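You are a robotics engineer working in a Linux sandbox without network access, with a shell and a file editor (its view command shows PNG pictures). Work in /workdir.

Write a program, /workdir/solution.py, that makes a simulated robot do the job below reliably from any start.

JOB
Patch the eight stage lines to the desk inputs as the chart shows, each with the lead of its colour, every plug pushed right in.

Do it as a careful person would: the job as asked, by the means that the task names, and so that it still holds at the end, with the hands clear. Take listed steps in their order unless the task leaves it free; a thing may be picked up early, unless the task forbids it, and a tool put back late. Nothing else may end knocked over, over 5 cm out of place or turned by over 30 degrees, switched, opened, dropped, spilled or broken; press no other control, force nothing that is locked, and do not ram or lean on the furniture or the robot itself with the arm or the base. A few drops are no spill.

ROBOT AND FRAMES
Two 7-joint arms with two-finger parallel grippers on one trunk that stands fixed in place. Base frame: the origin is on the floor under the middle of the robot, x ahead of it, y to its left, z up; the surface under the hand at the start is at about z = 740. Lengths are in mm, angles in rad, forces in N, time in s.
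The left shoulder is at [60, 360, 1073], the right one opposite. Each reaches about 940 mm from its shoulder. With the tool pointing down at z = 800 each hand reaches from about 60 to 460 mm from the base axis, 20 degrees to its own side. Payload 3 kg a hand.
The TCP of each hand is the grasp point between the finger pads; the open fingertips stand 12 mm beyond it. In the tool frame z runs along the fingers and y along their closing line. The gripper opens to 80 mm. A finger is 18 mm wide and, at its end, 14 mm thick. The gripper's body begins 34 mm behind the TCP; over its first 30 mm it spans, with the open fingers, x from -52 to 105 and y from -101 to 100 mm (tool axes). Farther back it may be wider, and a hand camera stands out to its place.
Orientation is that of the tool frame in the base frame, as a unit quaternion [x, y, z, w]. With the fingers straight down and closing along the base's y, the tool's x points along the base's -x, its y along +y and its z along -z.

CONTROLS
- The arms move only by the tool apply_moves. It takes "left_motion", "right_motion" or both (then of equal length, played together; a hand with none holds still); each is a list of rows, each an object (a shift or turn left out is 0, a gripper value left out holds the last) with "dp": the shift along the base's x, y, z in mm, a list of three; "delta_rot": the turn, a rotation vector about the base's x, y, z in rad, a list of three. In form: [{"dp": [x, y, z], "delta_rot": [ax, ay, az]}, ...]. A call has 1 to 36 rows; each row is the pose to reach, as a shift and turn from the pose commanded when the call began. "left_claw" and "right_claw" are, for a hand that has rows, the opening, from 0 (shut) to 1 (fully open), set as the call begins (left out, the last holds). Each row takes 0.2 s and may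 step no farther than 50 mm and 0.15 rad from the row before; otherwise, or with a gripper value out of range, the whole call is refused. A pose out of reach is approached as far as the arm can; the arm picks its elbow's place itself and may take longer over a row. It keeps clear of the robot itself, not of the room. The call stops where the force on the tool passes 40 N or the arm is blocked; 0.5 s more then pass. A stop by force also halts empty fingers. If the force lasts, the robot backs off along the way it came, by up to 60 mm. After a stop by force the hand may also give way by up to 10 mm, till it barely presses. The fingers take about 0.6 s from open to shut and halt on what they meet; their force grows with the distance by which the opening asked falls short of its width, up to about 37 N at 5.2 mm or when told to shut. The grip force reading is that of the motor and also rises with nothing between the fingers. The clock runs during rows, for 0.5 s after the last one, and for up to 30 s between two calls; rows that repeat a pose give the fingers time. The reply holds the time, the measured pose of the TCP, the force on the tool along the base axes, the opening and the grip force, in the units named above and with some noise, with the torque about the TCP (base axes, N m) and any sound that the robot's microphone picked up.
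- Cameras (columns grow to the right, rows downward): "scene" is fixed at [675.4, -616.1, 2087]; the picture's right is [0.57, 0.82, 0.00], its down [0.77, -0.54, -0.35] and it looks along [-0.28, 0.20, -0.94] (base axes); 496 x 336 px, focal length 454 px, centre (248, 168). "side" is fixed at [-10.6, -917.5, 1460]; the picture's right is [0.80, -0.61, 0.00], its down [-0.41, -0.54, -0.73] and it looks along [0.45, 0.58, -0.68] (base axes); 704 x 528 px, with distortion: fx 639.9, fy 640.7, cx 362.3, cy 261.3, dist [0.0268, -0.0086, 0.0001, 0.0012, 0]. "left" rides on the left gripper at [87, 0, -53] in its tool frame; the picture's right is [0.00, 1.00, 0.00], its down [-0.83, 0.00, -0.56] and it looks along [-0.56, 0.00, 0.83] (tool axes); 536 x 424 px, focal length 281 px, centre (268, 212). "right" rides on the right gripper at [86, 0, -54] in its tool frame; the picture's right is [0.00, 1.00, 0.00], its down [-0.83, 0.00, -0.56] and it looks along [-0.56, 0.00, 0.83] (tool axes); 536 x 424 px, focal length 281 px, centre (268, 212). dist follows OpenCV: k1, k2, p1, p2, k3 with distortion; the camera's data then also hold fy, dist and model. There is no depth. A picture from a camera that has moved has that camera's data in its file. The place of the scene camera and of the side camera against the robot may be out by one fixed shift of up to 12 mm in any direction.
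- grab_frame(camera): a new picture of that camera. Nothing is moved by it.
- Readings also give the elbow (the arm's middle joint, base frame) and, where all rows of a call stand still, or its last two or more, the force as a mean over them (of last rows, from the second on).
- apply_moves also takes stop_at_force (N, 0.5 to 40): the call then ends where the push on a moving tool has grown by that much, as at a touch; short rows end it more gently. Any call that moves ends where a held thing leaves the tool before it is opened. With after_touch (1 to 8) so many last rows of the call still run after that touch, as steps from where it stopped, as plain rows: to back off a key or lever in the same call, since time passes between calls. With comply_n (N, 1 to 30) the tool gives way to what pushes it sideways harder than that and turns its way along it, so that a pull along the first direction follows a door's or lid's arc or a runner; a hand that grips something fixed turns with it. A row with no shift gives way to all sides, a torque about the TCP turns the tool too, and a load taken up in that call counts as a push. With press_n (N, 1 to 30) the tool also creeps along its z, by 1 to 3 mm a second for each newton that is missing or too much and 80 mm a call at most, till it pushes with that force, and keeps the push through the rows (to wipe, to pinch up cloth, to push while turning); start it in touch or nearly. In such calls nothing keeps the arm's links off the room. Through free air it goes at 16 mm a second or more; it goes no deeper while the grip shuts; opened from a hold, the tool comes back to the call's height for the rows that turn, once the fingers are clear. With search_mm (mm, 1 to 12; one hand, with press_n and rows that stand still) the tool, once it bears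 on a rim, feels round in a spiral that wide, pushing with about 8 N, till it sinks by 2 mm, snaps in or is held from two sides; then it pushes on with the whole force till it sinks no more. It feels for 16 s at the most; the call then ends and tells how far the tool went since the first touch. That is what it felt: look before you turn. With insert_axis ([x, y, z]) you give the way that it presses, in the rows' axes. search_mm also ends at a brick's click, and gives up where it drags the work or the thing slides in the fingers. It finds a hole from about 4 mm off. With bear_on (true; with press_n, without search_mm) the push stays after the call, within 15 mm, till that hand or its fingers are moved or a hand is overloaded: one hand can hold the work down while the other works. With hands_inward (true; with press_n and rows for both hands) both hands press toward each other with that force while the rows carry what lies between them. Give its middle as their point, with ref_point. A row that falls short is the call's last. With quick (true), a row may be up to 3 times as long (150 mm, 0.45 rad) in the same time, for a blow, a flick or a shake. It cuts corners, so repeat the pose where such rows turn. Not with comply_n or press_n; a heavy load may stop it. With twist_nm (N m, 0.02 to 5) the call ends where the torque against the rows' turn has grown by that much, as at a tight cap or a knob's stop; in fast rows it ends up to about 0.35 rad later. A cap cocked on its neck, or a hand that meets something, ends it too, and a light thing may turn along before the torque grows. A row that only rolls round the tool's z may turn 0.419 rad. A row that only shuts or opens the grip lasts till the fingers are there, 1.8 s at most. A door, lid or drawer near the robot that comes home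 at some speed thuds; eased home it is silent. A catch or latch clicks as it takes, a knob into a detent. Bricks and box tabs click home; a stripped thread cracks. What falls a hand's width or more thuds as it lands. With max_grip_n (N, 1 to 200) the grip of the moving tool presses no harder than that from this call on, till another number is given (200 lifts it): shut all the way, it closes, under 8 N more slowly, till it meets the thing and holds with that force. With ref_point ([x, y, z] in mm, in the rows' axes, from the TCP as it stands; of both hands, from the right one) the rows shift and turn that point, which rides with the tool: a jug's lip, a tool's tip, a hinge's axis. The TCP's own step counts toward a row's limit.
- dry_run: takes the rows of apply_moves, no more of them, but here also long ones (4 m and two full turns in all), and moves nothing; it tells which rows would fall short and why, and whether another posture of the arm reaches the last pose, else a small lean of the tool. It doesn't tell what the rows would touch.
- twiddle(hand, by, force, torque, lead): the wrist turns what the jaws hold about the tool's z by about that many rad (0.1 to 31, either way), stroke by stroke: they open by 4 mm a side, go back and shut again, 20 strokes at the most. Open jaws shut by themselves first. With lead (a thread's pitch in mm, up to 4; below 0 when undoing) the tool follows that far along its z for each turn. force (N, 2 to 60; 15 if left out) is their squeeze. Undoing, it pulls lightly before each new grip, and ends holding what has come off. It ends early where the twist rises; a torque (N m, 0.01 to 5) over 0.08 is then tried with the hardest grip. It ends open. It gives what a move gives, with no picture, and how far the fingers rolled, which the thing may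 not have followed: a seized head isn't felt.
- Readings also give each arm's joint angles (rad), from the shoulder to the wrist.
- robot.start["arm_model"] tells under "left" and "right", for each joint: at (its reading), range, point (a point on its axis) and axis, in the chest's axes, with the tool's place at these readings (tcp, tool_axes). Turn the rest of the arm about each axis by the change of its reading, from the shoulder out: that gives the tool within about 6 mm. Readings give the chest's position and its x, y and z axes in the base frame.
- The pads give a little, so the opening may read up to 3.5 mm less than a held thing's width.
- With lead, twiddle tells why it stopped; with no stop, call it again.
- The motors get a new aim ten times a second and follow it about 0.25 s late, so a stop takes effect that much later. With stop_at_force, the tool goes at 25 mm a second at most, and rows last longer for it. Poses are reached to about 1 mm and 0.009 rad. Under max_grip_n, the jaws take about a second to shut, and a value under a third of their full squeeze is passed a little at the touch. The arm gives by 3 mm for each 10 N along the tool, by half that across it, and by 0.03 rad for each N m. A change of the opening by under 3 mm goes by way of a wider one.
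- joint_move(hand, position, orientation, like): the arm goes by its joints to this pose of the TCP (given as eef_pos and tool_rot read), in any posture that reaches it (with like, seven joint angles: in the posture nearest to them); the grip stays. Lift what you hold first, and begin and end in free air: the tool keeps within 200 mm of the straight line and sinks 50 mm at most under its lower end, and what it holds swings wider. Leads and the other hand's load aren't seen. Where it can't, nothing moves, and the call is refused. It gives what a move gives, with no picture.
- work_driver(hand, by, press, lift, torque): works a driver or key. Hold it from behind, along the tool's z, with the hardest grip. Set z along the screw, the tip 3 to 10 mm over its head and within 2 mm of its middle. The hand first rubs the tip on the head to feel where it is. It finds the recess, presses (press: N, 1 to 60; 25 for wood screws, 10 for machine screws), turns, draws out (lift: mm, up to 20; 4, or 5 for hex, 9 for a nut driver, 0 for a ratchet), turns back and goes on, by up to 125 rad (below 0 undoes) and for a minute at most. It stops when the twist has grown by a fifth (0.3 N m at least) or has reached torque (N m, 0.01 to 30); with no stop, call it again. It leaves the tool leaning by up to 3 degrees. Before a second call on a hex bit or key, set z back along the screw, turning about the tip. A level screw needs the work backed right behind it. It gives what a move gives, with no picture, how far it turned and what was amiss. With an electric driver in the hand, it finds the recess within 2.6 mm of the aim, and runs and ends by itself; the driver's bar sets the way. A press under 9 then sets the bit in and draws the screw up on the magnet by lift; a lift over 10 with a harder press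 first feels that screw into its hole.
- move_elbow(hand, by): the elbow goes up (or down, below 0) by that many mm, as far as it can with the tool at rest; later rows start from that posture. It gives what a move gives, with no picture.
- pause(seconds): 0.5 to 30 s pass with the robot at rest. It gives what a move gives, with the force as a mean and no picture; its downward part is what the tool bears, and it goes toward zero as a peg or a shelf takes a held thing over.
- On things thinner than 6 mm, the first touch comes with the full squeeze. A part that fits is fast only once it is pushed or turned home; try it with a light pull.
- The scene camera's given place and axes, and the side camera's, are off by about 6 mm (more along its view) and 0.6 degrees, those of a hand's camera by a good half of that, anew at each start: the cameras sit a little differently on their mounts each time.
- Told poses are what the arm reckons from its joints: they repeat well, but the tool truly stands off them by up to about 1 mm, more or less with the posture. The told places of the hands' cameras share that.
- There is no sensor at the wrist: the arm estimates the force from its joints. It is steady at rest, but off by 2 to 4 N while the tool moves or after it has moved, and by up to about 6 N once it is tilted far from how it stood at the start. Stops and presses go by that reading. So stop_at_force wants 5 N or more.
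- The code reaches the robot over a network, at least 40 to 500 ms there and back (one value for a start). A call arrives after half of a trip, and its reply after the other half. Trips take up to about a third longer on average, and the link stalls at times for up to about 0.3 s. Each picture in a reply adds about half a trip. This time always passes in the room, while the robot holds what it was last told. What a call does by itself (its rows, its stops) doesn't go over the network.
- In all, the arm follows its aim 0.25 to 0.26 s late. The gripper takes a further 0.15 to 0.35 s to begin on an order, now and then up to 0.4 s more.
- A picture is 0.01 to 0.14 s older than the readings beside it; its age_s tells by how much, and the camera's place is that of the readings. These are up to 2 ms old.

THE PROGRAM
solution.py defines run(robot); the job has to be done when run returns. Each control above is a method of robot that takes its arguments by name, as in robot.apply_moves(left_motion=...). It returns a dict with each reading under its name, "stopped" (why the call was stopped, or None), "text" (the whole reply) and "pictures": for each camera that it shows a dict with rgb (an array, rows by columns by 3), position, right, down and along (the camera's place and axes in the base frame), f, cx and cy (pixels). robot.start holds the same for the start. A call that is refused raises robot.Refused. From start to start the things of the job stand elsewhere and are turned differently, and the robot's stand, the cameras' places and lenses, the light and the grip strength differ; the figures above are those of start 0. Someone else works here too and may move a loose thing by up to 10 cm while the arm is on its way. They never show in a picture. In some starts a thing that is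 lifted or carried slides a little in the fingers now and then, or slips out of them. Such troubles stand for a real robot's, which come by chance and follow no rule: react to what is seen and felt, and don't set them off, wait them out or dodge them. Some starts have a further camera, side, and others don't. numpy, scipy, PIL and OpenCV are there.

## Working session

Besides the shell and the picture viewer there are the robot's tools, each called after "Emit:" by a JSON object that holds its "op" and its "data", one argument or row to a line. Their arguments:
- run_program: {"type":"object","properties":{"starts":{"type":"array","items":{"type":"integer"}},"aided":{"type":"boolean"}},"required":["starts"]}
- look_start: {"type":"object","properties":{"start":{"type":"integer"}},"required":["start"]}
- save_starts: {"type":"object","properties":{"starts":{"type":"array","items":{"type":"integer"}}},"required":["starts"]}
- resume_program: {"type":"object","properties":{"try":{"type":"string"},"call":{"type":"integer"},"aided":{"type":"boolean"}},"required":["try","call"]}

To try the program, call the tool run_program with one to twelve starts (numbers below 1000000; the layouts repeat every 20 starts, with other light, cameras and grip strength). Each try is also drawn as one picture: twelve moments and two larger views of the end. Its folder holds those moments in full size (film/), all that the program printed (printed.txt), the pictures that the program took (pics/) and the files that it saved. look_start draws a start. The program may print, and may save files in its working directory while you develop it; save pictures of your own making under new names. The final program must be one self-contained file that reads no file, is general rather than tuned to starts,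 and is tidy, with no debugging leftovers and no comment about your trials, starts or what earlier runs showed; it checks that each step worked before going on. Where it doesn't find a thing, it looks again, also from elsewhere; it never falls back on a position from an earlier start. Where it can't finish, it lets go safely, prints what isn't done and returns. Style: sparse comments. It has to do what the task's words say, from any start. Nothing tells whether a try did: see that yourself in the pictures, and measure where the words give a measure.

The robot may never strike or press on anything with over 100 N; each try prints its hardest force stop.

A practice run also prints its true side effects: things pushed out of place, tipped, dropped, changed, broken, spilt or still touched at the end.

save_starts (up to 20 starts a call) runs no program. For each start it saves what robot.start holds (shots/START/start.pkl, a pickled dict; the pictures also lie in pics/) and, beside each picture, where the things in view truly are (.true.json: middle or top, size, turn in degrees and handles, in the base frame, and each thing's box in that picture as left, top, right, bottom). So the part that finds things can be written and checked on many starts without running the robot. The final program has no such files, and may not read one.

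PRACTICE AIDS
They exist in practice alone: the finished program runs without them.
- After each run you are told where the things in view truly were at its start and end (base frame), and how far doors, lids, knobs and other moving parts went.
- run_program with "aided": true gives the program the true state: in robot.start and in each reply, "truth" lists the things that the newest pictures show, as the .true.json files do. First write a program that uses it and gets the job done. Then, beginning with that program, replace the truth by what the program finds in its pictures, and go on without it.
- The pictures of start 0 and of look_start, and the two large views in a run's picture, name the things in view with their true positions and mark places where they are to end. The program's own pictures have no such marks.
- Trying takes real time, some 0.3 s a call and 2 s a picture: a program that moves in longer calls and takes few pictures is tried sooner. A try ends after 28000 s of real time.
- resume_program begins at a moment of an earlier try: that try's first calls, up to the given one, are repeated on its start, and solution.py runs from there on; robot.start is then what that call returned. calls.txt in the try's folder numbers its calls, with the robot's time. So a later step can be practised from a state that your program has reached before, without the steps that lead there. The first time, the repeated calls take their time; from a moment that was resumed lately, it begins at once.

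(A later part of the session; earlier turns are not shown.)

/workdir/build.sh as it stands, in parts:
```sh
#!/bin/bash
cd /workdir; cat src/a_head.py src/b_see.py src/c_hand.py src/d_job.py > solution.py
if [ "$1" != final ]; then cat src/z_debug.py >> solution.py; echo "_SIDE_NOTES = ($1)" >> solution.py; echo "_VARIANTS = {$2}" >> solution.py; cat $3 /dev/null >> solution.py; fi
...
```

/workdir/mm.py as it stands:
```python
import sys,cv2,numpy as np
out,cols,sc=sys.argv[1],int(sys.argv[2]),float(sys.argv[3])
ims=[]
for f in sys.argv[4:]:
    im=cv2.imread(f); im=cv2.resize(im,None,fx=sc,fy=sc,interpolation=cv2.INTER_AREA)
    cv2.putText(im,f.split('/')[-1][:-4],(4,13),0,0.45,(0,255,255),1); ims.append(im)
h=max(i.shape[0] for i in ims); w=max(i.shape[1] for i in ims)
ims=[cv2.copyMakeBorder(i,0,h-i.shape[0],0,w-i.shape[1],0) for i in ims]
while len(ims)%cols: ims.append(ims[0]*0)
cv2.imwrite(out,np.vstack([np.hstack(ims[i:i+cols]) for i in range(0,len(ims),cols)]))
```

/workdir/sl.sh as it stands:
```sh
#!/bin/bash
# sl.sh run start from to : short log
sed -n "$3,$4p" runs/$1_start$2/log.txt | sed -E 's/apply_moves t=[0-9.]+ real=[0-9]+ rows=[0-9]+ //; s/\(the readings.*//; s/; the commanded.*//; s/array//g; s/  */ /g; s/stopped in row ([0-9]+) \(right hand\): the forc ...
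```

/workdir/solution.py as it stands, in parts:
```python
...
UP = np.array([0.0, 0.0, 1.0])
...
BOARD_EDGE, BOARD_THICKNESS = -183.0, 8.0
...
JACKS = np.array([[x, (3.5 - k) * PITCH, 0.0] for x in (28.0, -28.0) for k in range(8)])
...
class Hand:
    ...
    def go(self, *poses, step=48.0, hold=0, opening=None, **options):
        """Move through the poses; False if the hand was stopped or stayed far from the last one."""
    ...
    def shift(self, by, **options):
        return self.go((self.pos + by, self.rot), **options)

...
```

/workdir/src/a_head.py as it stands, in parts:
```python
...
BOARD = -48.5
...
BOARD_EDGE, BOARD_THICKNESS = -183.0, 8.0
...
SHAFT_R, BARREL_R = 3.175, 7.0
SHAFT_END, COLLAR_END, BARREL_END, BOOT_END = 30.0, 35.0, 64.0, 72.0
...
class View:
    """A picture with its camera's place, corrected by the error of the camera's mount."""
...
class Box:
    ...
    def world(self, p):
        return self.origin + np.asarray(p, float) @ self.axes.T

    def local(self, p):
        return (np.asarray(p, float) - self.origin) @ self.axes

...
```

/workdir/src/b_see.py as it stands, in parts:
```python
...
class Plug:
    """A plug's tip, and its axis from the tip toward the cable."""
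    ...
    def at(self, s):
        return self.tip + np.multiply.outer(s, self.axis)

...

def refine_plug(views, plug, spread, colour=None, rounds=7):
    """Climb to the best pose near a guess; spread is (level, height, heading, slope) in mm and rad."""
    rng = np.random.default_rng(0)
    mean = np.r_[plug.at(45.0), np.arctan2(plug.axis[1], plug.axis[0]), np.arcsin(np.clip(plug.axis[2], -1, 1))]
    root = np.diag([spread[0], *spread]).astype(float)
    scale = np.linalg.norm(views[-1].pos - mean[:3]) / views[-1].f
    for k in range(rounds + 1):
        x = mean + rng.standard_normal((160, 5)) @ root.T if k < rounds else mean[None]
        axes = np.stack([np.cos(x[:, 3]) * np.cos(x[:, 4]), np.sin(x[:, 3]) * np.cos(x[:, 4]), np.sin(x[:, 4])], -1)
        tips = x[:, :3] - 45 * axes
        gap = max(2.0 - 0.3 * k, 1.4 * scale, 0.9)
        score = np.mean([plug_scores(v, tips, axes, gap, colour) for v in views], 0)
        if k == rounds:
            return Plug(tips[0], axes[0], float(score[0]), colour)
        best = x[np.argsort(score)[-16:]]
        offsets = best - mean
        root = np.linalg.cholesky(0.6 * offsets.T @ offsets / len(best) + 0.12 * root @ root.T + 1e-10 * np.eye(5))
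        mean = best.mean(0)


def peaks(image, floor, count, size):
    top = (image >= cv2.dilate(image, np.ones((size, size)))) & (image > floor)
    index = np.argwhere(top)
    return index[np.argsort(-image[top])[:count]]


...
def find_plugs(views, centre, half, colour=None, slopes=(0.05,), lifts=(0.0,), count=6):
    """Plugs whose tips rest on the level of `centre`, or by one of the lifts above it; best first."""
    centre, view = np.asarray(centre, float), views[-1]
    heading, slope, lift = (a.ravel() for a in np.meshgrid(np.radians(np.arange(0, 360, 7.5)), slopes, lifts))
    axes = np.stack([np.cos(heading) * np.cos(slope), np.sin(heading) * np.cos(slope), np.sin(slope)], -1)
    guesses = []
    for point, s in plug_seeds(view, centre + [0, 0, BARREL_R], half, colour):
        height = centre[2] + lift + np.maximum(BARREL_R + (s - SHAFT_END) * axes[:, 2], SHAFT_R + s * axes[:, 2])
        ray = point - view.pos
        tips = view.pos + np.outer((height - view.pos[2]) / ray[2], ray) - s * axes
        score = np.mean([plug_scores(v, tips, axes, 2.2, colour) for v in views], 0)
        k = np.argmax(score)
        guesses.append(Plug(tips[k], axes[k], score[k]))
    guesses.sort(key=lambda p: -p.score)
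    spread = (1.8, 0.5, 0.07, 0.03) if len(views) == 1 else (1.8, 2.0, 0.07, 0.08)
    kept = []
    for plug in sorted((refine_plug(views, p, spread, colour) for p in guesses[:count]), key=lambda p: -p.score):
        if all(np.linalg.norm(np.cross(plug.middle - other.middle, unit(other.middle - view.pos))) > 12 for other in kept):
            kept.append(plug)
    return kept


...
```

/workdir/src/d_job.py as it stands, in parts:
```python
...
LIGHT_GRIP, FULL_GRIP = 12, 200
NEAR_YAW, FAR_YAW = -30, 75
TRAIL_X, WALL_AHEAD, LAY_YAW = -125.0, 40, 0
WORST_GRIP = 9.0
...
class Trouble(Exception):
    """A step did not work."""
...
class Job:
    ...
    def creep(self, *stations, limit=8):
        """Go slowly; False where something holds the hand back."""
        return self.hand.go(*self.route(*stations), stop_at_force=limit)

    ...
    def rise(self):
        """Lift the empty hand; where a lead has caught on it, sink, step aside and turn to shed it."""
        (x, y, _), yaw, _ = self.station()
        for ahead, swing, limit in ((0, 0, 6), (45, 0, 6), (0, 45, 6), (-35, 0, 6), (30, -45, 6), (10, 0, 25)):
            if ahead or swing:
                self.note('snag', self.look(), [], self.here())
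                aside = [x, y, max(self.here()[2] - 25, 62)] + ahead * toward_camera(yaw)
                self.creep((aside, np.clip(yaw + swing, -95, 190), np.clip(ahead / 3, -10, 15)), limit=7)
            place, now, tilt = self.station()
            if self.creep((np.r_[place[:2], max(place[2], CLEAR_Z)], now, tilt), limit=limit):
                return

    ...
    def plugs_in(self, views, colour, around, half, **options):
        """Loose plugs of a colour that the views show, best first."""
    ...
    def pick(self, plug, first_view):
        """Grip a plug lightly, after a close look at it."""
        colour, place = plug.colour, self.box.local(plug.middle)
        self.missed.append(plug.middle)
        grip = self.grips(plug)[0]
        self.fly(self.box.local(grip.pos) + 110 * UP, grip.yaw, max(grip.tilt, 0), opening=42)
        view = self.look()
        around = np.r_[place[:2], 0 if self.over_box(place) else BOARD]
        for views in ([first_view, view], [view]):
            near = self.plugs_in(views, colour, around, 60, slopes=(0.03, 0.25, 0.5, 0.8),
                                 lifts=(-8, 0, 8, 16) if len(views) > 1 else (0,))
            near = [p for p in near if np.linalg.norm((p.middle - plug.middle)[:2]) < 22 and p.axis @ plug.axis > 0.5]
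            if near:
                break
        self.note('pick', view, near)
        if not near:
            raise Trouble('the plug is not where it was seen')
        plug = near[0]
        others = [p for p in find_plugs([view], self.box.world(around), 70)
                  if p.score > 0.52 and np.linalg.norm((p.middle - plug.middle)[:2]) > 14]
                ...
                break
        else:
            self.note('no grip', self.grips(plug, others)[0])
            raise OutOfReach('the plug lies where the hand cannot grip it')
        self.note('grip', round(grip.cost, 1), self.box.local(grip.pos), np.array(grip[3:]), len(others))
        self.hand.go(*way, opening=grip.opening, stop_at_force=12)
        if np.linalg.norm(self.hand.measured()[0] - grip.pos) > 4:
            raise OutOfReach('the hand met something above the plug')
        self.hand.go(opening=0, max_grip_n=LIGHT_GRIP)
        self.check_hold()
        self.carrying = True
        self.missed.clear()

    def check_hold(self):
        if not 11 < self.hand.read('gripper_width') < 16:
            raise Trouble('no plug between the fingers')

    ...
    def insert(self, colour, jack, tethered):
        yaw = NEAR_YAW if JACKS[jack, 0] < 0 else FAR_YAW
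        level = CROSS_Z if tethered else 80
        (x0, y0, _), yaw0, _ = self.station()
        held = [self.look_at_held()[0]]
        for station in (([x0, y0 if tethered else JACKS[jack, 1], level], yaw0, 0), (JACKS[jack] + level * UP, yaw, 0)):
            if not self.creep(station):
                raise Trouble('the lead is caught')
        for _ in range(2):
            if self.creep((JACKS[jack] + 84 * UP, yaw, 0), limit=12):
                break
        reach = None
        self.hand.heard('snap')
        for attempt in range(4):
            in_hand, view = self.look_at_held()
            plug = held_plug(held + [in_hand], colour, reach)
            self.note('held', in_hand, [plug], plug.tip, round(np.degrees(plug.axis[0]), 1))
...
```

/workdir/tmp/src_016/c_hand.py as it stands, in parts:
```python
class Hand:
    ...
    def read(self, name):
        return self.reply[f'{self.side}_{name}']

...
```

View /workdir/tmp/o.png

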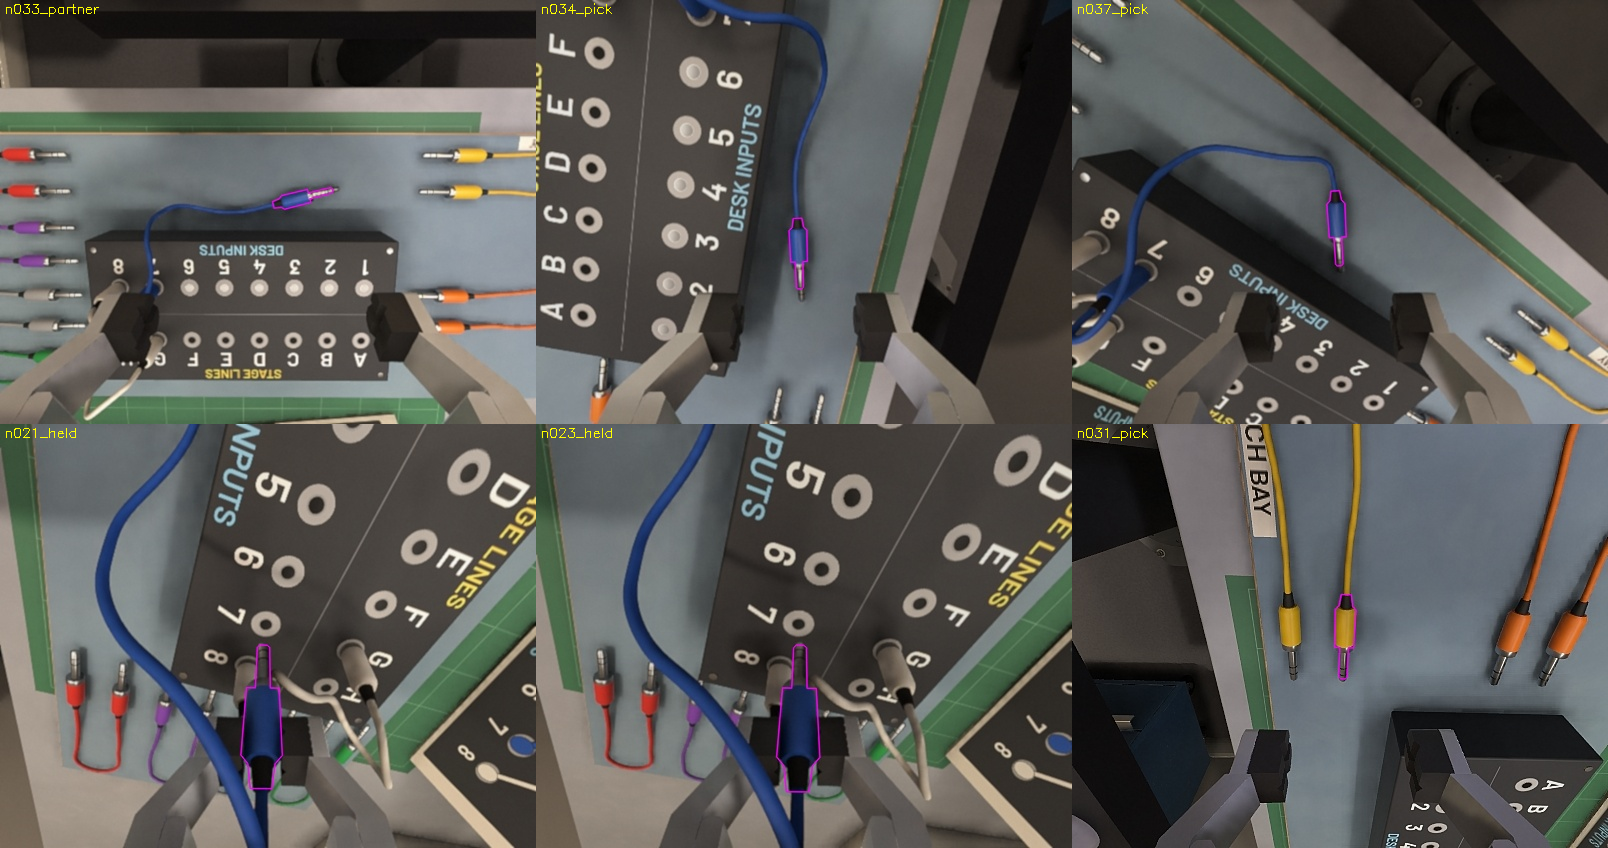

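```bash
cd /workdir; cat t10.py | head -30; python3 - <<'E'
import pickle,glob
for r in sorted(glob.glob('runs/0*_start*')):
    fs=sorted(glob.glob(r+'/n*_pick.pkl'))
    if not fs: continue
    n=0
    for f in fs:
        o=pickle.load(open(f,'rb'))
        if o.get('truth'): n+=1
    print(r,len(fs),n)
o=pickle.load(open('runs/017_start0/n034_pick.pkl','rb'))
for t in o['truth']: print(t)
E
```

```text
import sys,glob,pickle,json,time
exec(open('src/a_head.py').read()+open('src/b_see.py').read())
np.set_printoptions(precision=1,suppress=True,linewidth=200)
run=sys.argv[1]
for f in sorted(glob.glob(f'runs/{run}/n*.pkl')):
    if 'held' in f: continue
    o=pickle.load(open(f,'rb')); v=View(o['pictures']['right'],o['mount']); box=Box(*o['box'])
    print(f.split('/')[-1][:-4], ' '.join(f"{JACK_NAMES[j]}:{s:.2f}/{h:.1f}" for j,c in o['seated'].items() for s,h in [standing_out([v],box.world(JACKS[j]),c)]))
runs/008_start0 2 0
runs/008_start13 2 0
runs/008_start16 2 0
runs/008_start3 2 0
runs/009_start0 2 0
runs/009_start13 1 0
runs/009_start16 2 0
runs/009_start3 4 0
runs/011_start0 15 0
runs/011_start13 12 0
runs/011_start16 20 0
runs/011_start3 12 0
runs/016_start0 30 0
runs/016_start13 17 0
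runs/016_start16 20 0
runs/016_start3 25 0
runs/017_start0 7 7
runs/017_start13 7 7
runs/017_start16 6 6
runs/017_start3 6 6
{'name': 'red patch lead', 'centre': [325.0, -631.0, 752.0], 'corners': [[306.0, -568.0, 756.0], [306.0, -679.0, 751.0], [342.0, -677.0, 751.0], [344.0, -568.0, 756.0]], 'top_z': 756.0}
{'name': 'red plug', 'centre': [306.0, -534.0, 756.0], 'size': [14.0, 14.0, 72.0], 'yaw': -1.0, 'tilt': 90, 'foot_top_z': [749.0, 763.0]}
{'name': 'red plug', 'centre': [344.0, -534.0, 756.0], 'size': [14.0, 14.0, 72.0], 'yaw': -180.0, 'tilt': 90, 'foot_top_z': [749.0, 763.0]}
{'name': 'orange patch lead', 'centre': [481.0, 4.0, 752.0], 'corners': [[463.0, 52.0, 751.0], [462.0, -58.0, 756.0], [500.0, -58.0, 756.0], [493.0, 52.0, 751.0]], 'top_z': 756.0}
{'name': 'orange plug', 'centre': [462.0, -92.0, 756.0], 'size': [14.0, 14.0, 72.0], 'yaw': -167.0, 'tilt': 90, 'foot_top_z': [749.0, 763.0]}
{'name': 'orange plug', 'centre': [500.0, -92.0, 756.0], 'size': [14.0, 14.0, 72.0], 'yaw': -1.0, 'tilt': 90, 'foot_top_z': [749.0, 763.0]}
{'name': 'green patch lead', 'centre': [559.0, -631.0, 752.0], 'corners': [[540.0, -568.0, 756.0], [546.0, -680.0, 751.0], [577.0, -678.0, 751.0], [578.0, -568.0, 756.0]], 'top_z': 756.0}
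{'name': 'green plug', 'centre': [540.0, -534.0, 756.0], 'size': [14.0, 14.0, 72.0], 'yaw': -180.0, 'tilt': 90, 'foot_top_z': [749.0, 763.0]}
{'name': 'green plug', 'centre': [578.0, -534.0, 756.0], 'size': [14.0, 14.0, 72.0], 'yaw': -1.0, 'tilt': 90, 'foot_top_z': [749.0, 763.0]}
{'name': 'purple patch lead', 'centre': [404.0, -631.0, 752.0], 'corners': [[384.0, -568.0, 756.0], [390.0, -679.0, 751.0], [422.0, -679.0, 751.0], [422.0, -568.0, 756.0]], 'top_z': 756.0}
{'name': 'purple plug', 'centre': [384.0, -534.0, 756.0], 'size': [14.0, 14.0, 72.0], 'yaw': -180.0, 'tilt': 90, 'foot_top_z': [749.0, 763.0]}
{'name': 'purple plug', 'centre': [422.0, -534.0, 756.0], 'size': [14.0, 14.0, 72.0], 'yaw': 0.0, 'tilt': 90, 'foot_top_z': [749.0, 763.0]}
{'name': 'blue patch lead', 'centre': [381.0, -365.0, 799.0], 'corners': [[357.0, -280.0, 756.0], [366.0, -394.0, 805.0], [435.0, -399.0, 837.0], [357.0, -280.0, 756.0]], 'top_z': 859.0}
{'name': 'blue plug', 'centre': [434.0, -398.0, 803.0], 'size': [14.0, 14.0, 72.0], 'yaw': -84.0, 'tilt': 1, 'foot_top_z': [767.0, 839.0]}
{'name': 'blue plug', 'centre': [349.0, -247.0, 756.0], 'size': [14.0, 14.0, 72.0], 'yaw': -166.0, 'tilt': 90, 'foot_top_z': [746.0, 766.0]}
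{'name': 'yellow patch lead', 'centre': [325.0, 5.0, 752.0], 'corners': [[307.0, 52.0, 751.0], [306.0, -58.0, 756.0], [344.0, -58.0, 756.0], [337.0, 52.0, 751.0]], 'top_z': 756.0}
```

```bash
cd /workdir; cp -r src tmp/src_017; python3 - <<'E'
s=open('src/b_see.py').read()
s=s.replace('''def refine_plug(views, plug, spread, colour=None, rounds=7):
    """Climb to the best pose near a guess; spread is (level, height, heading, slope) in mm and rad."""
''','''def refine_plug(views, plug, spread, floors, colour=None, rounds=7):
    """Climb to the best pose near a guess that rests on one of the floors; spread is (level, height, heading, slope)."""
''')
s=s.replace('''        if k == rounds:
            return Plug(tips[0], axes[0], float(score[0]), colour)
''','''        lowest = tips[:, 2] + (np.outer(axes[:, 2], [2, SHAFT_END, BARREL_END]) - [SHAFT_R, BARREL_R, BARREL_R]).min(1)
        score -= np.minimum(PIERCE * np.maximum(min(floors) - lowest - 0.7, 0), 0.2)
        score -= np.minimum(FLOAT * np.abs(np.subtract.outer(lowest, floors)).min(1), 0.03)
        if k == rounds:
            return Plug(tips[0], axes[0], float(score[0]), colour)
''')
s=s.replace("refine_plug(views, p, spread, colour)","refine_plug(views, p, spread, floors, colour)")
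s=s.replace("    kept = []\n","    floors = centre[2] + np.minimum(lifts, 0)\n    kept = []\n")
s=s.replace("def peaks(","PIERCE, FLOAT = 0.02, 0.004\n\n\ndef peaks(")
open('src/b_see.py','w').write(s)
E
cat > t12.py <<'E'
import sys,glob,pickle,json,time,re
exec(open('src/a_head.py').read()+open('src/b_see.py').read())
np.set_printoptions(precision=1,suppress=True,linewidth=200)
cases=[]
for run in sys.argv[1:]:
  for f in sorted(glob.glob(f'runs/{run}_*/n*_pick.pkl')):
    n=int(f.split('/')[-1][1:4]); p=glob.glob(f.rsplit('/',1)[0]+f'/n{n-1:03d}_*.pkl')
    if not p: continue
    o=pickle.load(open(f,'rb')); o0=pickle.load(open(p[0],'rb'))
    if not o['plugs'] or not o0['plugs']: continue
    cases.append((f,o,o0))
for f,o,o0 in cases:
    v=View(o['pictures']['right'],o['mount']); v0=View(o0['pictures']['right'],o0['mount']); box=Box(*o['box'])
    old=Plug(*o['plugs'][0]); place=box.local(old.middle)
    out=[]
    tr=None
    for t in o.get('truth') or []:
        if t['name']==old.colour+' plug' and np.linalg.norm(t['centre']-old.at(36))<15: tr=t
    for PIERCE,FLOAT in ((0,0),(0.02,0),(0.02,0.004)):
        lifts=(-8,0,8,16) if place[0]<BOARD_EDGE+25 or not PIERCE else (0,8,16)
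        near=[p for p in find_plugs([v0,v],box.world([*place[:2],BOARD]),60,old.colour,slopes=(0.03,0.25,0.5,0.8),lifts=lifts,count=3) if np.linalg.norm((p.middle-old.middle)[:2])<15]
        if not near: out.append('none'); continue
        p=near[0]; low=box.local(p.tip)[2]+(p.axis[2]*np.array([2,30,64])-[3.175,7,7]).min()-BOARD
        out.append(f"sl{np.degrees(np.arcsin(p.axis[2])):4.0f} low{low:5.1f} z{box.local(p.at(56.5))[2]:6.1f} s{p.score:.2f}"+(f" e{p.at(36)-tr['centre']}" if tr else ''))
    print(f[5:-9],old.colour[:3],place.round()[:2],' | '.join(out),90-tr['tilt'] if tr else '')
E
time python3 t12.py 017
```

```text
017_start0/n002 whi [-40. 234.] sl  -0 low -0.5 z -42.0 s0.60 | sl  -1 low -0.1 z -41.5 s0.60 | sl  -0 low -0.0 z -41.5 s0.60 
017_start0/n012 whi [-111.   52.] sl  18 low -0.3 z -28.4 s0.58 | sl  18 low  3.1 z -25.3 s0.55 | sl  20 low  1.4 z -25.1 s0.55 
017_start0/n016 blu [ 78. 235.] sl   1 low -0.3 z -41.5 s0.54 e[-0.3 -1.4 -0.8] | sl   1 low -0.1 z -41.3 s0.54 e[-0.3 -1.3 -0.6] | sl   1 low -0.1 z -41.3 s0.54 e[-0.3 -1.3 -0.5] 0
017_start0/n034 blu [-109.   51.] sl  18 low-10.0 z -38.7 s0.55 e[ 1.2 -2.7 -4. ] | sl   9 low -0.5 z -37.5 s0.53 e[ 0.7 -1.9  0.3] | sl   9 low -0.5 z -37.7 s0.53 e[ 0.8 -1.6  0.2] 0
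017_start0/n037 blu [-127.    3.] sl   9 low -4.4 z -41.1 s0.57 e[-0.3 -1.9 -3.4] | sl   7 low -0.7 z -39.1 s0.56 e[-0.6 -1.8 -0.5] | sl   7 low -0.4 z -38.9 s0.56 e[-0.6 -1.9 -0.3] 0
017_start0/n045 yel [-118.  234.] sl   0 low  0.1 z -41.4 s0.60 | sl  -0 low  0.2 z -41.3 s0.60 | sl  -0 low  0.0 z -41.5 s0.60 
017_start0/n055 yel [-114.  181.] sl  20 low -0.3 z -27.4 s0.63 | sl  19 low  1.7 z -25.5 s0.62 | sl  19 low  0.1 z -27.2 s0.62 
017_start13/n002 whi [-40. 234.] sl  -1 low -0.3 z -41.7 s0.65 | sl  -1 low  0.1 z -41.3 s0.66 | sl  -1 low  0.0 z -41.3 s0.66 
017_start13/n012 whi [-157.  -28.] sl  17 low -6.1 z -35.4 s0.67 | sl  14 low -0.7 z -32.8 s0.62 | sl  14 low -0.6 z -32.9 s0.61 
017_start13/n016 blu [ 79. 234.] sl  -1 low -1.0 z -42.4 s0.59 e[-1.2 -0.3 -1.9] | sl  -1 low -0.1 z -41.5 s0.59 e[-1.4 -0.5 -1. ] | sl  -1 low  0.0 z -41.4 s0.59 e[-1.4 -0.5 -0.9] 0
017_start13/n026 blu [-132.   54.] sl   5 low -2.5 z -41.6 s0.58 e[-1.1  0.8 -3.2] | sl   0 low -0.1 z -41.4 s0.58 e[-1.2  0.7 -1.3] | sl   0 low  0.0 z -41.4 s0.58 e[-1.3  0.7 -1.2] 0
017_start13/n031 yel [-117.  234.] sl   4 low -1.7 z -41.5 s0.64 | sl  -0 low  0.9 z -40.6 s0.63 | sl   1 low -0.3 z -41.1 s0.63 
017_start13/n038 yel [-117.  234.] sl  -1 low  0.8 z -40.6 s0.63 | sl  -1 low  0.8 z -40.6 s0.63 | sl  -1 low  0.7 z -40.7 s0.62 
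017_start13/n048 yel [-121.  177.] sl  21 low -3.7 z -29.7 s0.69 | sl  19 low -0.1 z -27.9 s0.67 | sl  21 low -0.6 z -26.2 s0.66 
017_start16/n002 whi [-40. 235.] sl  -1 low -0.0 z -41.3 s0.65 | sl  -1 low  0.1 z -41.2 s0.65 | sl  -2 low  0.0 z -41.3 s0.65 
017_start16/n012 whi [-122.   49.] sl  18 low -0.4 z -28.9 s0.66 | sl  19 low -0.2 z -27.4 s0.66 | sl  20 low -0.0 z -27.0 s0.66 
017_start16/n018 blu [ 78. 235.] sl  -1 low  0.8 z -40.6 s0.57 e[-0.4 -2.2  1.5] | sl  -1 low  0.8 z -40.5 s0.57 e[-0.4 -2.3  1.6] | sl  -1 low  0.4 z -40.9 s0.57 e[-0.4 -2.4  1.4] 0
017_start16/n028 blu [-121.   59.] sl   9 low -2.6 z -39.1 s0.59 e[ 1.1 -1.9 -0.7] | sl   1 low  2.0 z -39.0 s0.58 e[ 0.4 -1.   2.3] | sl   1 low  1.3 z -39.8 s0.58 e[ 0.5 -0.9  1.6] 0
017_start16/n032 yel [-118.  235.] sl   0 low  0.5 z -40.9 s0.63 | sl   0 low  0.5 z -40.9 s0.63 | sl   1 low  0.1 z -41.2 s0.63 
017_start16/n042 yel [-125.  171.] sl  25 low -3.6 z -25.8 s0.67 | sl  20 low  1.5 z -25.2 s0.67 | sl  20 low  0.1 z -26.4 s0.67 
017_start3/n002 whi [-40. 235.] sl  -0 low -0.2 z -41.7 s0.61 | sl  -0 low -0.2 z -41.7 s0.61 | sl   0 low -0.0 z -41.5 s0.61 
017_start3/n012 whi [-141.   34.] sl   0 low -0.7 z -42.2 s0.60 | sl   0 low -0.5 z -41.8 s0.60 | sl   0 low -0.1 z -41.4 s0.59 
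017_start3/n016 blu [ 78. 235.] sl   1 low  0.4 z -40.8 s0.56 e[0.1 0.5 0.2] | sl   1 low  0.5 z -40.7 s0.56 e[0.1 0.5 0.3] | sl   1 low  0.1 z -41.1 s0.56 e[ 0.2  0.4 -0.1] 0
017_start3/n026 blu [-115.   49.] sl   6 low -1.7 z -40.5 s0.53 e[ 0.4  1.2 -1.3] | sl   1 low -0.2 z -41.0 s0.53 e[ 0.6  1.8 -0.3] | sl   1 low  0.0 z -40.8 s0.53 e[ 0.6  1.7 -0.1] 1
017_start3/n031 yel [-118.  235.] sl  -0 low  0.5 z -41.0 s0.62 | sl   0 low  0.7 z -40.8 s0.62 | sl  -0 low  0.0 z -41.4 s0.62 
017_start3/n041 yel [-118.  190.] sl  12 low -2.1 z -35.9 s0.60 | sl   9 low  0.8 z -36.1 s0.60 | sl  10 low -0.0 z -36.3 s0.60 
real	0m34.922s
user	0m32.452s
sys	0m1.299s
```

```bash
cd /workdir; python3 mm.py tmp/o.png 3 1.0 runs/017_start3/n042_held.jpg runs/017_start3/n043_snag.jpg runs/017_start3/n044_snag.jpg runs/017_start16/n013_held.jpg runs/017_start16/n014_snag.jpg runs/017_start16/n015_snag.jpg; n=$(grep -n "n042_held" runs/017_start3/log.txt | cut -d: -f1); ./sl.sh 017 3 $n $((n+22));  n=$(grep -n "n013_held" runs/017_start16/log.txt | cut -d: -f1); ./sl.sh 017 16 $n $((n+22))
```

```text
n042_held [('yellow', '', 'hd', 0, 'sl', -88, 0.64)] [2.9 1.1 61.4] -1.9
 box 0.98 0.62 [0.1 0.8 0. ] 0.03
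 #216 p=[29.1 -50.3 68.3] F=[-1.2, -0.6, 0.5] w=13.0
 #217 p=[29.4 -50.2 49.9] F=[-1.7, 0.3, 4.5] w=13.0
entered 11.5
 #218 p=[29.7 -50.2 30.9] F=[-5.8, -1.7, 16.3] w=13.0 heard: snap
pushed True [1.4 -0.4 30.5] [-5.8, -1.7, 16.3]
 #219 p=[29.6 -50.2 31. ] F=[-1.4, 0.2, 0.3] w=20.0
 #220 p=[26.3 -60.5 71.4] F=[-1.3, 1.5, -4.2] w=19.8 stop2 F
 #221 p=[26.6 -59.4 75.1] F=[-1.1, 3.1, -4.3] w=19.8 stop1 F
n043_snag [] [26.6 -59.4 75.1]
 #223 p=[22.9 -72.2 69.5] F=[-2.2, 4.7, -6.2] w=19.7 stop2 F
 #224 p=[23.3 -71.8 71. ] F=[-1.9, 4.7, -6.9] w=19.7 stop1 F
n044_snag [] [23.3 -71.8 71. ]
 #226 p=[26.3 -62.9 63.1] F=[-1.3, 0.7, -0.8] w=20.0
 #227 p=[25.7 -62.8 171.1] F=[-1.1, 0.1, -0.7] w=20.0
in F
 #228 p=[-58.1 -53.4 171.2] F=[-1.3, 0.8, 0.1] w=79.6
 box 1.0 0.77 [0.6 0.3 0. ] 0.15
n045_inspect []
 stands F 0.44 0.5
===== inspection
 #230 p=[-57.6 -19.3 171.1] F=[-0.9, 0.5, 0.3] w=79.6
n013_held [('white', '', 'hd', 0, 'sl', -88, 0.66)] [3. -1.1 57.7] -2.2
 box 1.0 0.68 [-0.1 1.2 0. ] -0.07
 #76 p=[26.9 -83.4 65. ] F=[-1.0, -0.2, 0.4] w=13.1
 #77 p=[27.8 -83.4 46.7] F=[1.6, 1.5, 2.7] w=13.1
entered 11.0
 #78 p=[28.2 -83.3 28. ] F=[-2.5, 0.2, 16.7] w=13.1 heard: snap
pushed True [1.4 -1.3 29.7] [-2.5, 0.2, 16.7]
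 #79 p=[27. -83.8 27.7] F=[-0.7, 0.5, 1.4] w=19.8
 #80 p=[23.9 -91.6 68.1] F=[-0.6, 2.7, -2.6] w=19.8 stop2 F
 #81 p=[24.2 -91.1 73.3] F=[-1.1, 2.0, -5.2] w=19.8 stop1 F
n014_snag [] [24.2 -91.1 73.3]
 #83 p=[19.1 -109.6 67. ] F=[-0.1, 6.9, -4.6] w=19.8 stop2 F
 #84 p=[19.1 -106.6 69.6] F=[-1.3, 5.7, -5.1] w=19.8 stop1 F
n015_snag [] [19.1 -106.6 69.6]
 #86 p=[24.1 -93.8 63.1] F=[-0.3, -0.4, 0.5] w=19.8
 #87 p=[23.4 -93.9 170.8] F=[-0.2, 0.6, 0.0] w=19.8
in G
 #88 p=[-57.5 -86.9 171.3] F=[-0.5, -0.1, -0.3] w=80.0
 box 0.99 0.88 [0.3 0.4 0. ] 0.03
n016_inspect []
 stands G 0.43 0.5
===== blue
 #90 p=[39.2 232.7 171.6] F=[-1.4, -0.3, 0.1] w=80.0
```

View /workdir/tmp/o.png

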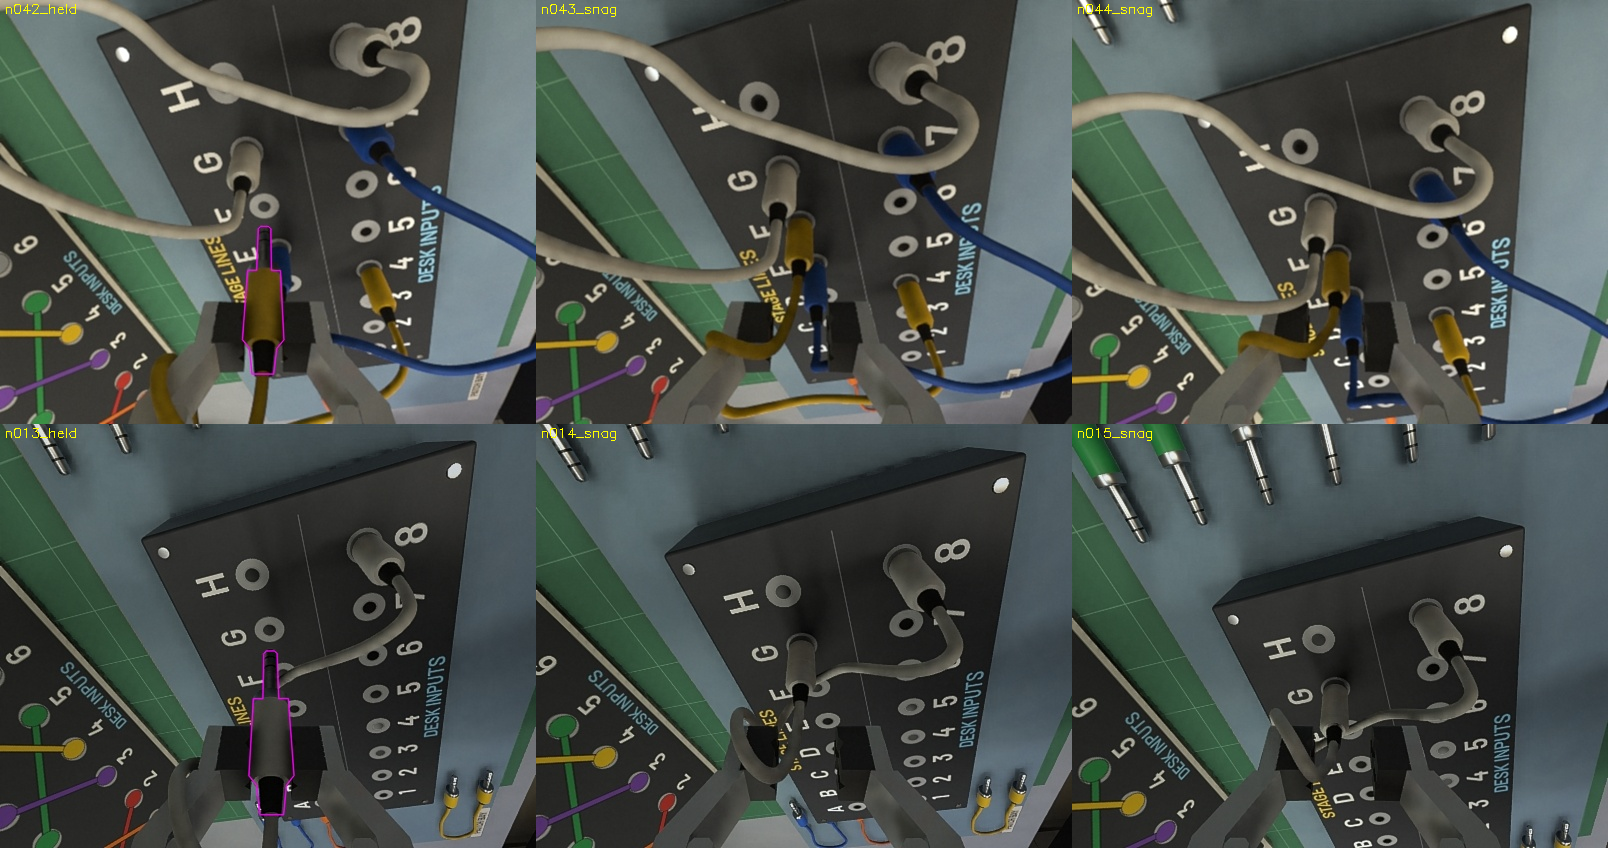

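```bash
cd /workdir; python3 - <<'E'
s=open('src/b_see.py').read()
s=s.replace("PIERCE, FLOAT = 0.02, 0.004\n\n\n","").replace("PIERCE *","0.02 *").replace("FLOAT *","0.004 *")
open('src/b_see.py','w').write(s)
s=open('src/d_job.py').read()
def rep(a,b):
    global s
    assert s.count(a)==1,a
    s=s.replace(a,b)
rep("NEAR_YAW, FAR_YAW = -30, 75","NEAR_YAW, FAR_YAW = -70, -70")
rep("TRAIL_X, WALL_AHEAD, LAY_YAW = -125.0, 40, 0","TRAIL_X, WALL_AHEAD, LAY_YAW = -105.0, 40, -60")
rep("((0, 0, 6), (45, 0, 6), (0, 45, 6), (-35, 0, 6), (30, -45, 6), (10, 0, 25))","((0, 0, 5), (0, 45, 6), (0, 95, 6), (0, -45, 6), (45, 0, 6), (-35, 0, 6), (10, 0, 25))")
rep('''        for views in ([first_view, view], [view]):
            near = self.plugs_in(views, colour, around, 60, slopes=(0.03, 0.25, 0.5, 0.8),
                                 lifts=(-8, 0, 8, 16) if len(views) > 1 else (0,))
''','''        lifts = (-BOARD_THICKNESS if place[0] < BOARD_EDGE + 25 else 4, 0, 8, 16)
        for views in ([first_view, view], [view]):
            near = self.plugs_in(views, colour, around, 60, slopes=(0.03, 0.25, 0.5, 0.8), lifts=lifts if len(views) > 1 else (0,))
''')
rep('''        self.hand.go(opening=0, max_grip_n=LIGHT_GRIP)
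        self.check_hold()
''','''        if not self.hand.go(opening=0, max_grip_n=LIGHT_GRIP):
            self.hand.shift(UP, opening=0, hold=5)
        self.check_hold()
''')
rep('''        for station in (([x0, y0 if tethered else JACKS[jack, 1], level], yaw0, 0), (JACKS[jack] + level * UP, yaw, 0)):
            if not self.creep(station):
                raise Trouble('the lead is caught')
''','''        way = [([x0, y0 if tethered else JACKS[jack, 1], level], yaw0, 0), (JACKS[jack] + level * UP, yaw, 0)]
        if tethered:
            way.insert(1, ([10, JACKS[self.chart[colour][1], 1] + 55, level], yaw0, 0))
        if not self.creep(*way):
            raise Trouble('the lead is caught')
''')
open('src/d_job.py','w').write(s)
E
./build.sh "'in'," "20: dict(), 22: dict(FAR_YAW=-50), 27: dict(FAR_YAW=-15), 24: dict(FAR_YAW=30)"; python3 mock.py 006_start0 009_start0 016_start0 | tail -5; grep -n "'in'" solution.py
```

```text
Not done: the red, orange, yellow, green, blue, purple, white, grey lead.
real 87
1110:        self.note('in', JACK_NAMES[jack])
1248:_SIDE_NOTES = ('in',)
```

Emit:
{"op": "run_program", "data": {
  "starts": [20,22,27,24],
  "aided": true
}}

```text
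start 20: the program ran to its end; ended at 1624 s after 711 calls; force stops 0; side effects: none; picture: runs/018_start20/film.png
truly, at the start (base frame, mm): red patch lead middle [325.0, -631.0, 752.0]; red plug middle [306.0, -534.0, 756.0], turned 0.0 degrees; red plug middle [344.0, -534.0, 756.0], turned -180.0 degrees; orange patch lead middle [481.0, 4.0, 752.0]; orange plug middle [462.0, -92.0, 756.0], turned -179.0 degrees; orange plug middle [500.0, -92.0, 756.0], turned -1.0 degrees; green patch lead middle [560.0, -631.0, 752.0]; green plug middle [540.0, -534.0, 756.0], turned -2.0 degrees; green plug middle [578.0, -534.0, 756.0], turned -1.0 degrees; purple patch lead middle [404.0, -631.0, 752.0]; purple plug middle [384.0, -534.0, 756.0], turned -180.0 degrees; purple plug middle [422.0, -534.0, 756.0], turned 0.0 degrees; blue patch lead middle [559.0, 4.0, 752.0]; blue plug middle [540.0, -92.0, 756.0], turned 0.0 degrees; blue plug middle [578.0, -92.0, 756.0], turned -180.0 degrees; yellow patch lead middle [325.0, 5.0, 752.0]
truly, at the end (base frame, mm): red patch lead middle [449.0, -184.0, 836.0]; red plug middle [491.0, -194.0, 803.0], turned 65.0 degrees; red plug middle [435.0, -228.0, 803.0], turned 96.0 degrees; orange patch lead middle [429.0, -219.0, 868.0]; orange plug middle [435.0, -194.0, 803.0], turned -55.0 degrees; orange plug middle [491.0, -228.0, 803.0], turned -24.0 degrees; green patch lead middle [467.0, -278.0, 836.0]; green plug middle [435.0, -330.0, 803.0], turned 95.0 degrees; green plug middle [491.0, -262.0, 803.0], turned 124.0 degrees; purple patch lead middle [471.0, -240.0, 845.0]; purple plug middle [491.0, -296.0, 803.0], turned 154.0 degrees; purple plug middle [435.0, -262.0, 803.0],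 turned 95.0 degrees; blue patch lead middle [455.0, -355.0, 856.0]; blue plug middle [435.0, -398.0, 803.0], turned -42.0 degrees; blue plug middle [491.0, -330.0, 803.0], turned -25.0 degrees; yellow patch lead middle [483.0, -310.0, 838.0]
All eight leads are patched.
real 3967

start 22: the program ran to its end; ended at 1832 s after 812 calls; force stops 2, the hardest at 40 N; side effects: none; picture: runs/018_start22/film.png
truly, at the start (base frame, mm): red patch lead middle [323.0, -638.0, 752.0]; red plug middle [304.0, -541.0, 756.0], turned 0.0 degrees; red plug middle [342.0, -541.0, 756.0], turned -180.0 degrees; orange patch lead middle [478.0, -2.0, 752.0]; orange plug middle [460.0, -99.0, 756.0], turned -179.0 degrees; orange plug middle [498.0, -99.0, 756.0], turned -1.0 degrees; green patch lead middle [558.0, -637.0, 752.0]; green plug middle [538.0, -541.0, 756.0], turned -2.0 degrees; green plug middle [576.0, -541.0, 756.0], turned -1.0 degrees; purple patch lead middle [402.0, -638.0, 752.0]; purple plug middle [382.0, -541.0, 756.0], turned -180.0 degrees; purple plug middle [420.0, -541.0, 756.0], turned 0.0 degrees; blue patch lead middle [557.0, -2.0, 752.0]; blue plug middle [538.0, -99.0, 756.0], turned 0.0 degrees; blue plug middle [576.0, -99.0, 756.0], turned -180.0 degrees; yellow patch lead middle [322.0, -2.0, 752.0]
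truly, at the end (base frame, mm): red patch lead middle [444.0, -182.0, 850.0]; red plug middle [488.0, -201.0, 803.0], turned 175.0 degrees; red plug middle [432.0, -235.0, 803.0], turned 95.0 degrees; orange patch lead middle [432.0, -236.0, 843.0]; orange plug middle [432.0, -201.0, 803.0], turned -55.0 degrees; orange plug middle [488.0, -235.0, 803.0], turned -13.0 degrees; green patch lead middle [445.0, -293.0, 829.0]; green plug middle [432.0, -337.0, 807.0], turned -25.0 degrees; green plug middle [488.0, -269.0, 803.0], turned -4.0 degrees; purple patch lead middle [458.0, -254.0, 832.0]; purple plug middle [488.0, -303.0, 804.0], turned 174.0 degrees; purple plug middle [432.0, -269.0, 807.0], turned 92.0 degrees; blue patch lead middle [434.0, -355.0, 833.0]; blue plug middle [432.0, -405.0, 803.0], turned -41.0 degrees; blue plug middle [488.0, -337.0, 803.0], turned -6.0 degrees; yellow patch lead middle [470.0, -353.0, 841.0]
All eight leads are patched.
real 4416

start 27: the program ran to its end; ended at 2422 s after 1048 calls; force stops 0; side effects: none; picture: runs/018_start27/film.png
truly, at the start (base frame, mm): red patch lead middle [373.0, -538.0, 752.0]; red plug middle [354.0, -441.0, 756.0], turned 0.0 degrees; red plug middle [392.0, -441.0, 756.0], turned -180.0 degrees; orange patch lead middle [528.0, 98.0, 752.0]; orange plug middle [510.0, 1.0, 756.0], turned -179.0 degrees; orange plug middle [548.0, 1.0, 756.0], turned -1.0 degrees; green patch lead middle [608.0, -537.0, 752.0]; green plug middle [588.0, -441.0, 756.0], turned -2.0 degrees; green plug middle [626.0, -441.0, 756.0], turned -1.0 degrees; purple patch lead middle [452.0, -537.0, 752.0]; purple plug middle [432.0, -441.0, 756.0], turned -180.0 degrees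; purple plug middle [470.0, -441.0, 756.0], turned 0.0 degrees; blue patch lead middle [607.0, 98.0, 752.0]; blue plug middle [588.0, 1.0, 756.0], turned 0.0 degrees; blue plug middle [626.0, 1.0, 756.0], turned -180.0 degrees; yellow patch lead middle [372.0, 98.0, 752.0]
truly, at the end (base frame, mm): red patch lead middle [498.0, -142.0, 830.0]; red plug middle [500.0, -91.0, 804.0], turned 10.0 degrees; red plug middle [450.0, -133.0, 803.0], turned 132.0 degrees; orange patch lead middle [460.0, -124.0, 869.0]; orange plug middle [445.0, -99.0, 803.0], turned -106.0 degrees; orange plug middle [505.0, -125.0, 803.0], turned -82.0 degrees; green patch lead middle [500.0, -193.0, 831.0]; green plug middle [465.0, -234.0, 803.0], turned 133.0 degrees; green plug middle [510.0, -158.0, 803.0], turned -173.0 degrees; purple patch lead middle [468.0, -214.0, 834.0]; purple plug middle [515.0, -192.0, 807.0], turned -122.0 degrees; purple plug middle [455.0, -166.0, 803.0], turned 136.0 degrees; blue patch lead middle [481.0, -267.0, 867.0]; blue plug middle [474.0, -301.0, 803.0], turned -45.0 degrees; blue plug middle [520.0, -226.0, 803.0], turned 66.0 degrees; yellow patch lead middle [511.0, -240.0, 840.0]
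Not done: the plug in jack D may not be right in.
All eight leads are patched.
real 5324

start 24: the program ran to its end; ended at 1620 s after 695 calls; force stops 0; side effects: none; picture: runs/018_start24/film.png
truly, at the start (base frame, mm): red patch lead middle [373.0, -488.0, 752.0]; red plug middle [354.0, -391.0, 756.0], turned 0.0 degrees; red plug middle [392.0, -391.0, 756.0], turned -180.0 degrees; orange patch lead middle [528.0, 148.0, 752.0]; orange plug middle [510.0, 51.0, 756.0], turned -179.0 degrees; orange plug middle [548.0, 51.0, 756.0], turned -1.0 degrees; green patch lead middle [608.0, -487.0, 752.0]; green plug middle [588.0, -391.0, 756.0], turned -2.0 degrees; green plug middle [626.0, -391.0, 756.0], turned -1.0 degrees; purple patch lead middle [452.0, -487.0, 752.0]; purple plug middle [432.0, -391.0, 756.0], turned -180.0 degrees; purple plug middle [470.0, -391.0, 756.0], turned 0.0 degrees; blue patch lead middle [607.0, 148.0, 752.0]; blue plug middle [588.0, 51.0, 756.0], turned 0.0 degrees; blue plug middle [626.0, 51.0, 756.0], turned -180.0 degrees; yellow patch lead middle [372.0, 148.0, 752.0]
truly, at the end (base frame, mm): red patch lead middle [503.0, -48.0, 855.0]; red plug middle [539.0, -51.0, 804.0], turned -106.0 degrees; red plug middle [483.0, -85.0, 803.0], turned 95.0 degrees; orange patch lead middle [491.0, -99.0, 854.0]; orange plug middle [483.0, -51.0, 803.0], turned -55.0 degrees; orange plug middle [539.0, -85.0, 803.0], turned 75.0 degrees; green patch lead middle [530.0, -154.0, 839.0]; green plug middle [483.0, -187.0, 803.0], turned 124.0 degrees; green plug middle [539.0, -119.0, 804.0], turned -136.0 degrees; purple patch lead middle [514.0, -56.0, 816.0]; purple plug middle [450.0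, 12.0, 758.0], turned 56.0 degrees; purple plug middle [483.0, -119.0, 803.0], turned -57.0 degrees; blue patch lead middle [485.0, -224.0, 833.0]; blue plug middle [482.0, -255.0, 803.0], turned -41.0 degrees; blue plug middle [538.0, -187.0, 803.0], turned 73.0 degrees; yellow patch lead middle [529.0, -199.0, 835.0]
Not done: the purple lead.
real 3909
```

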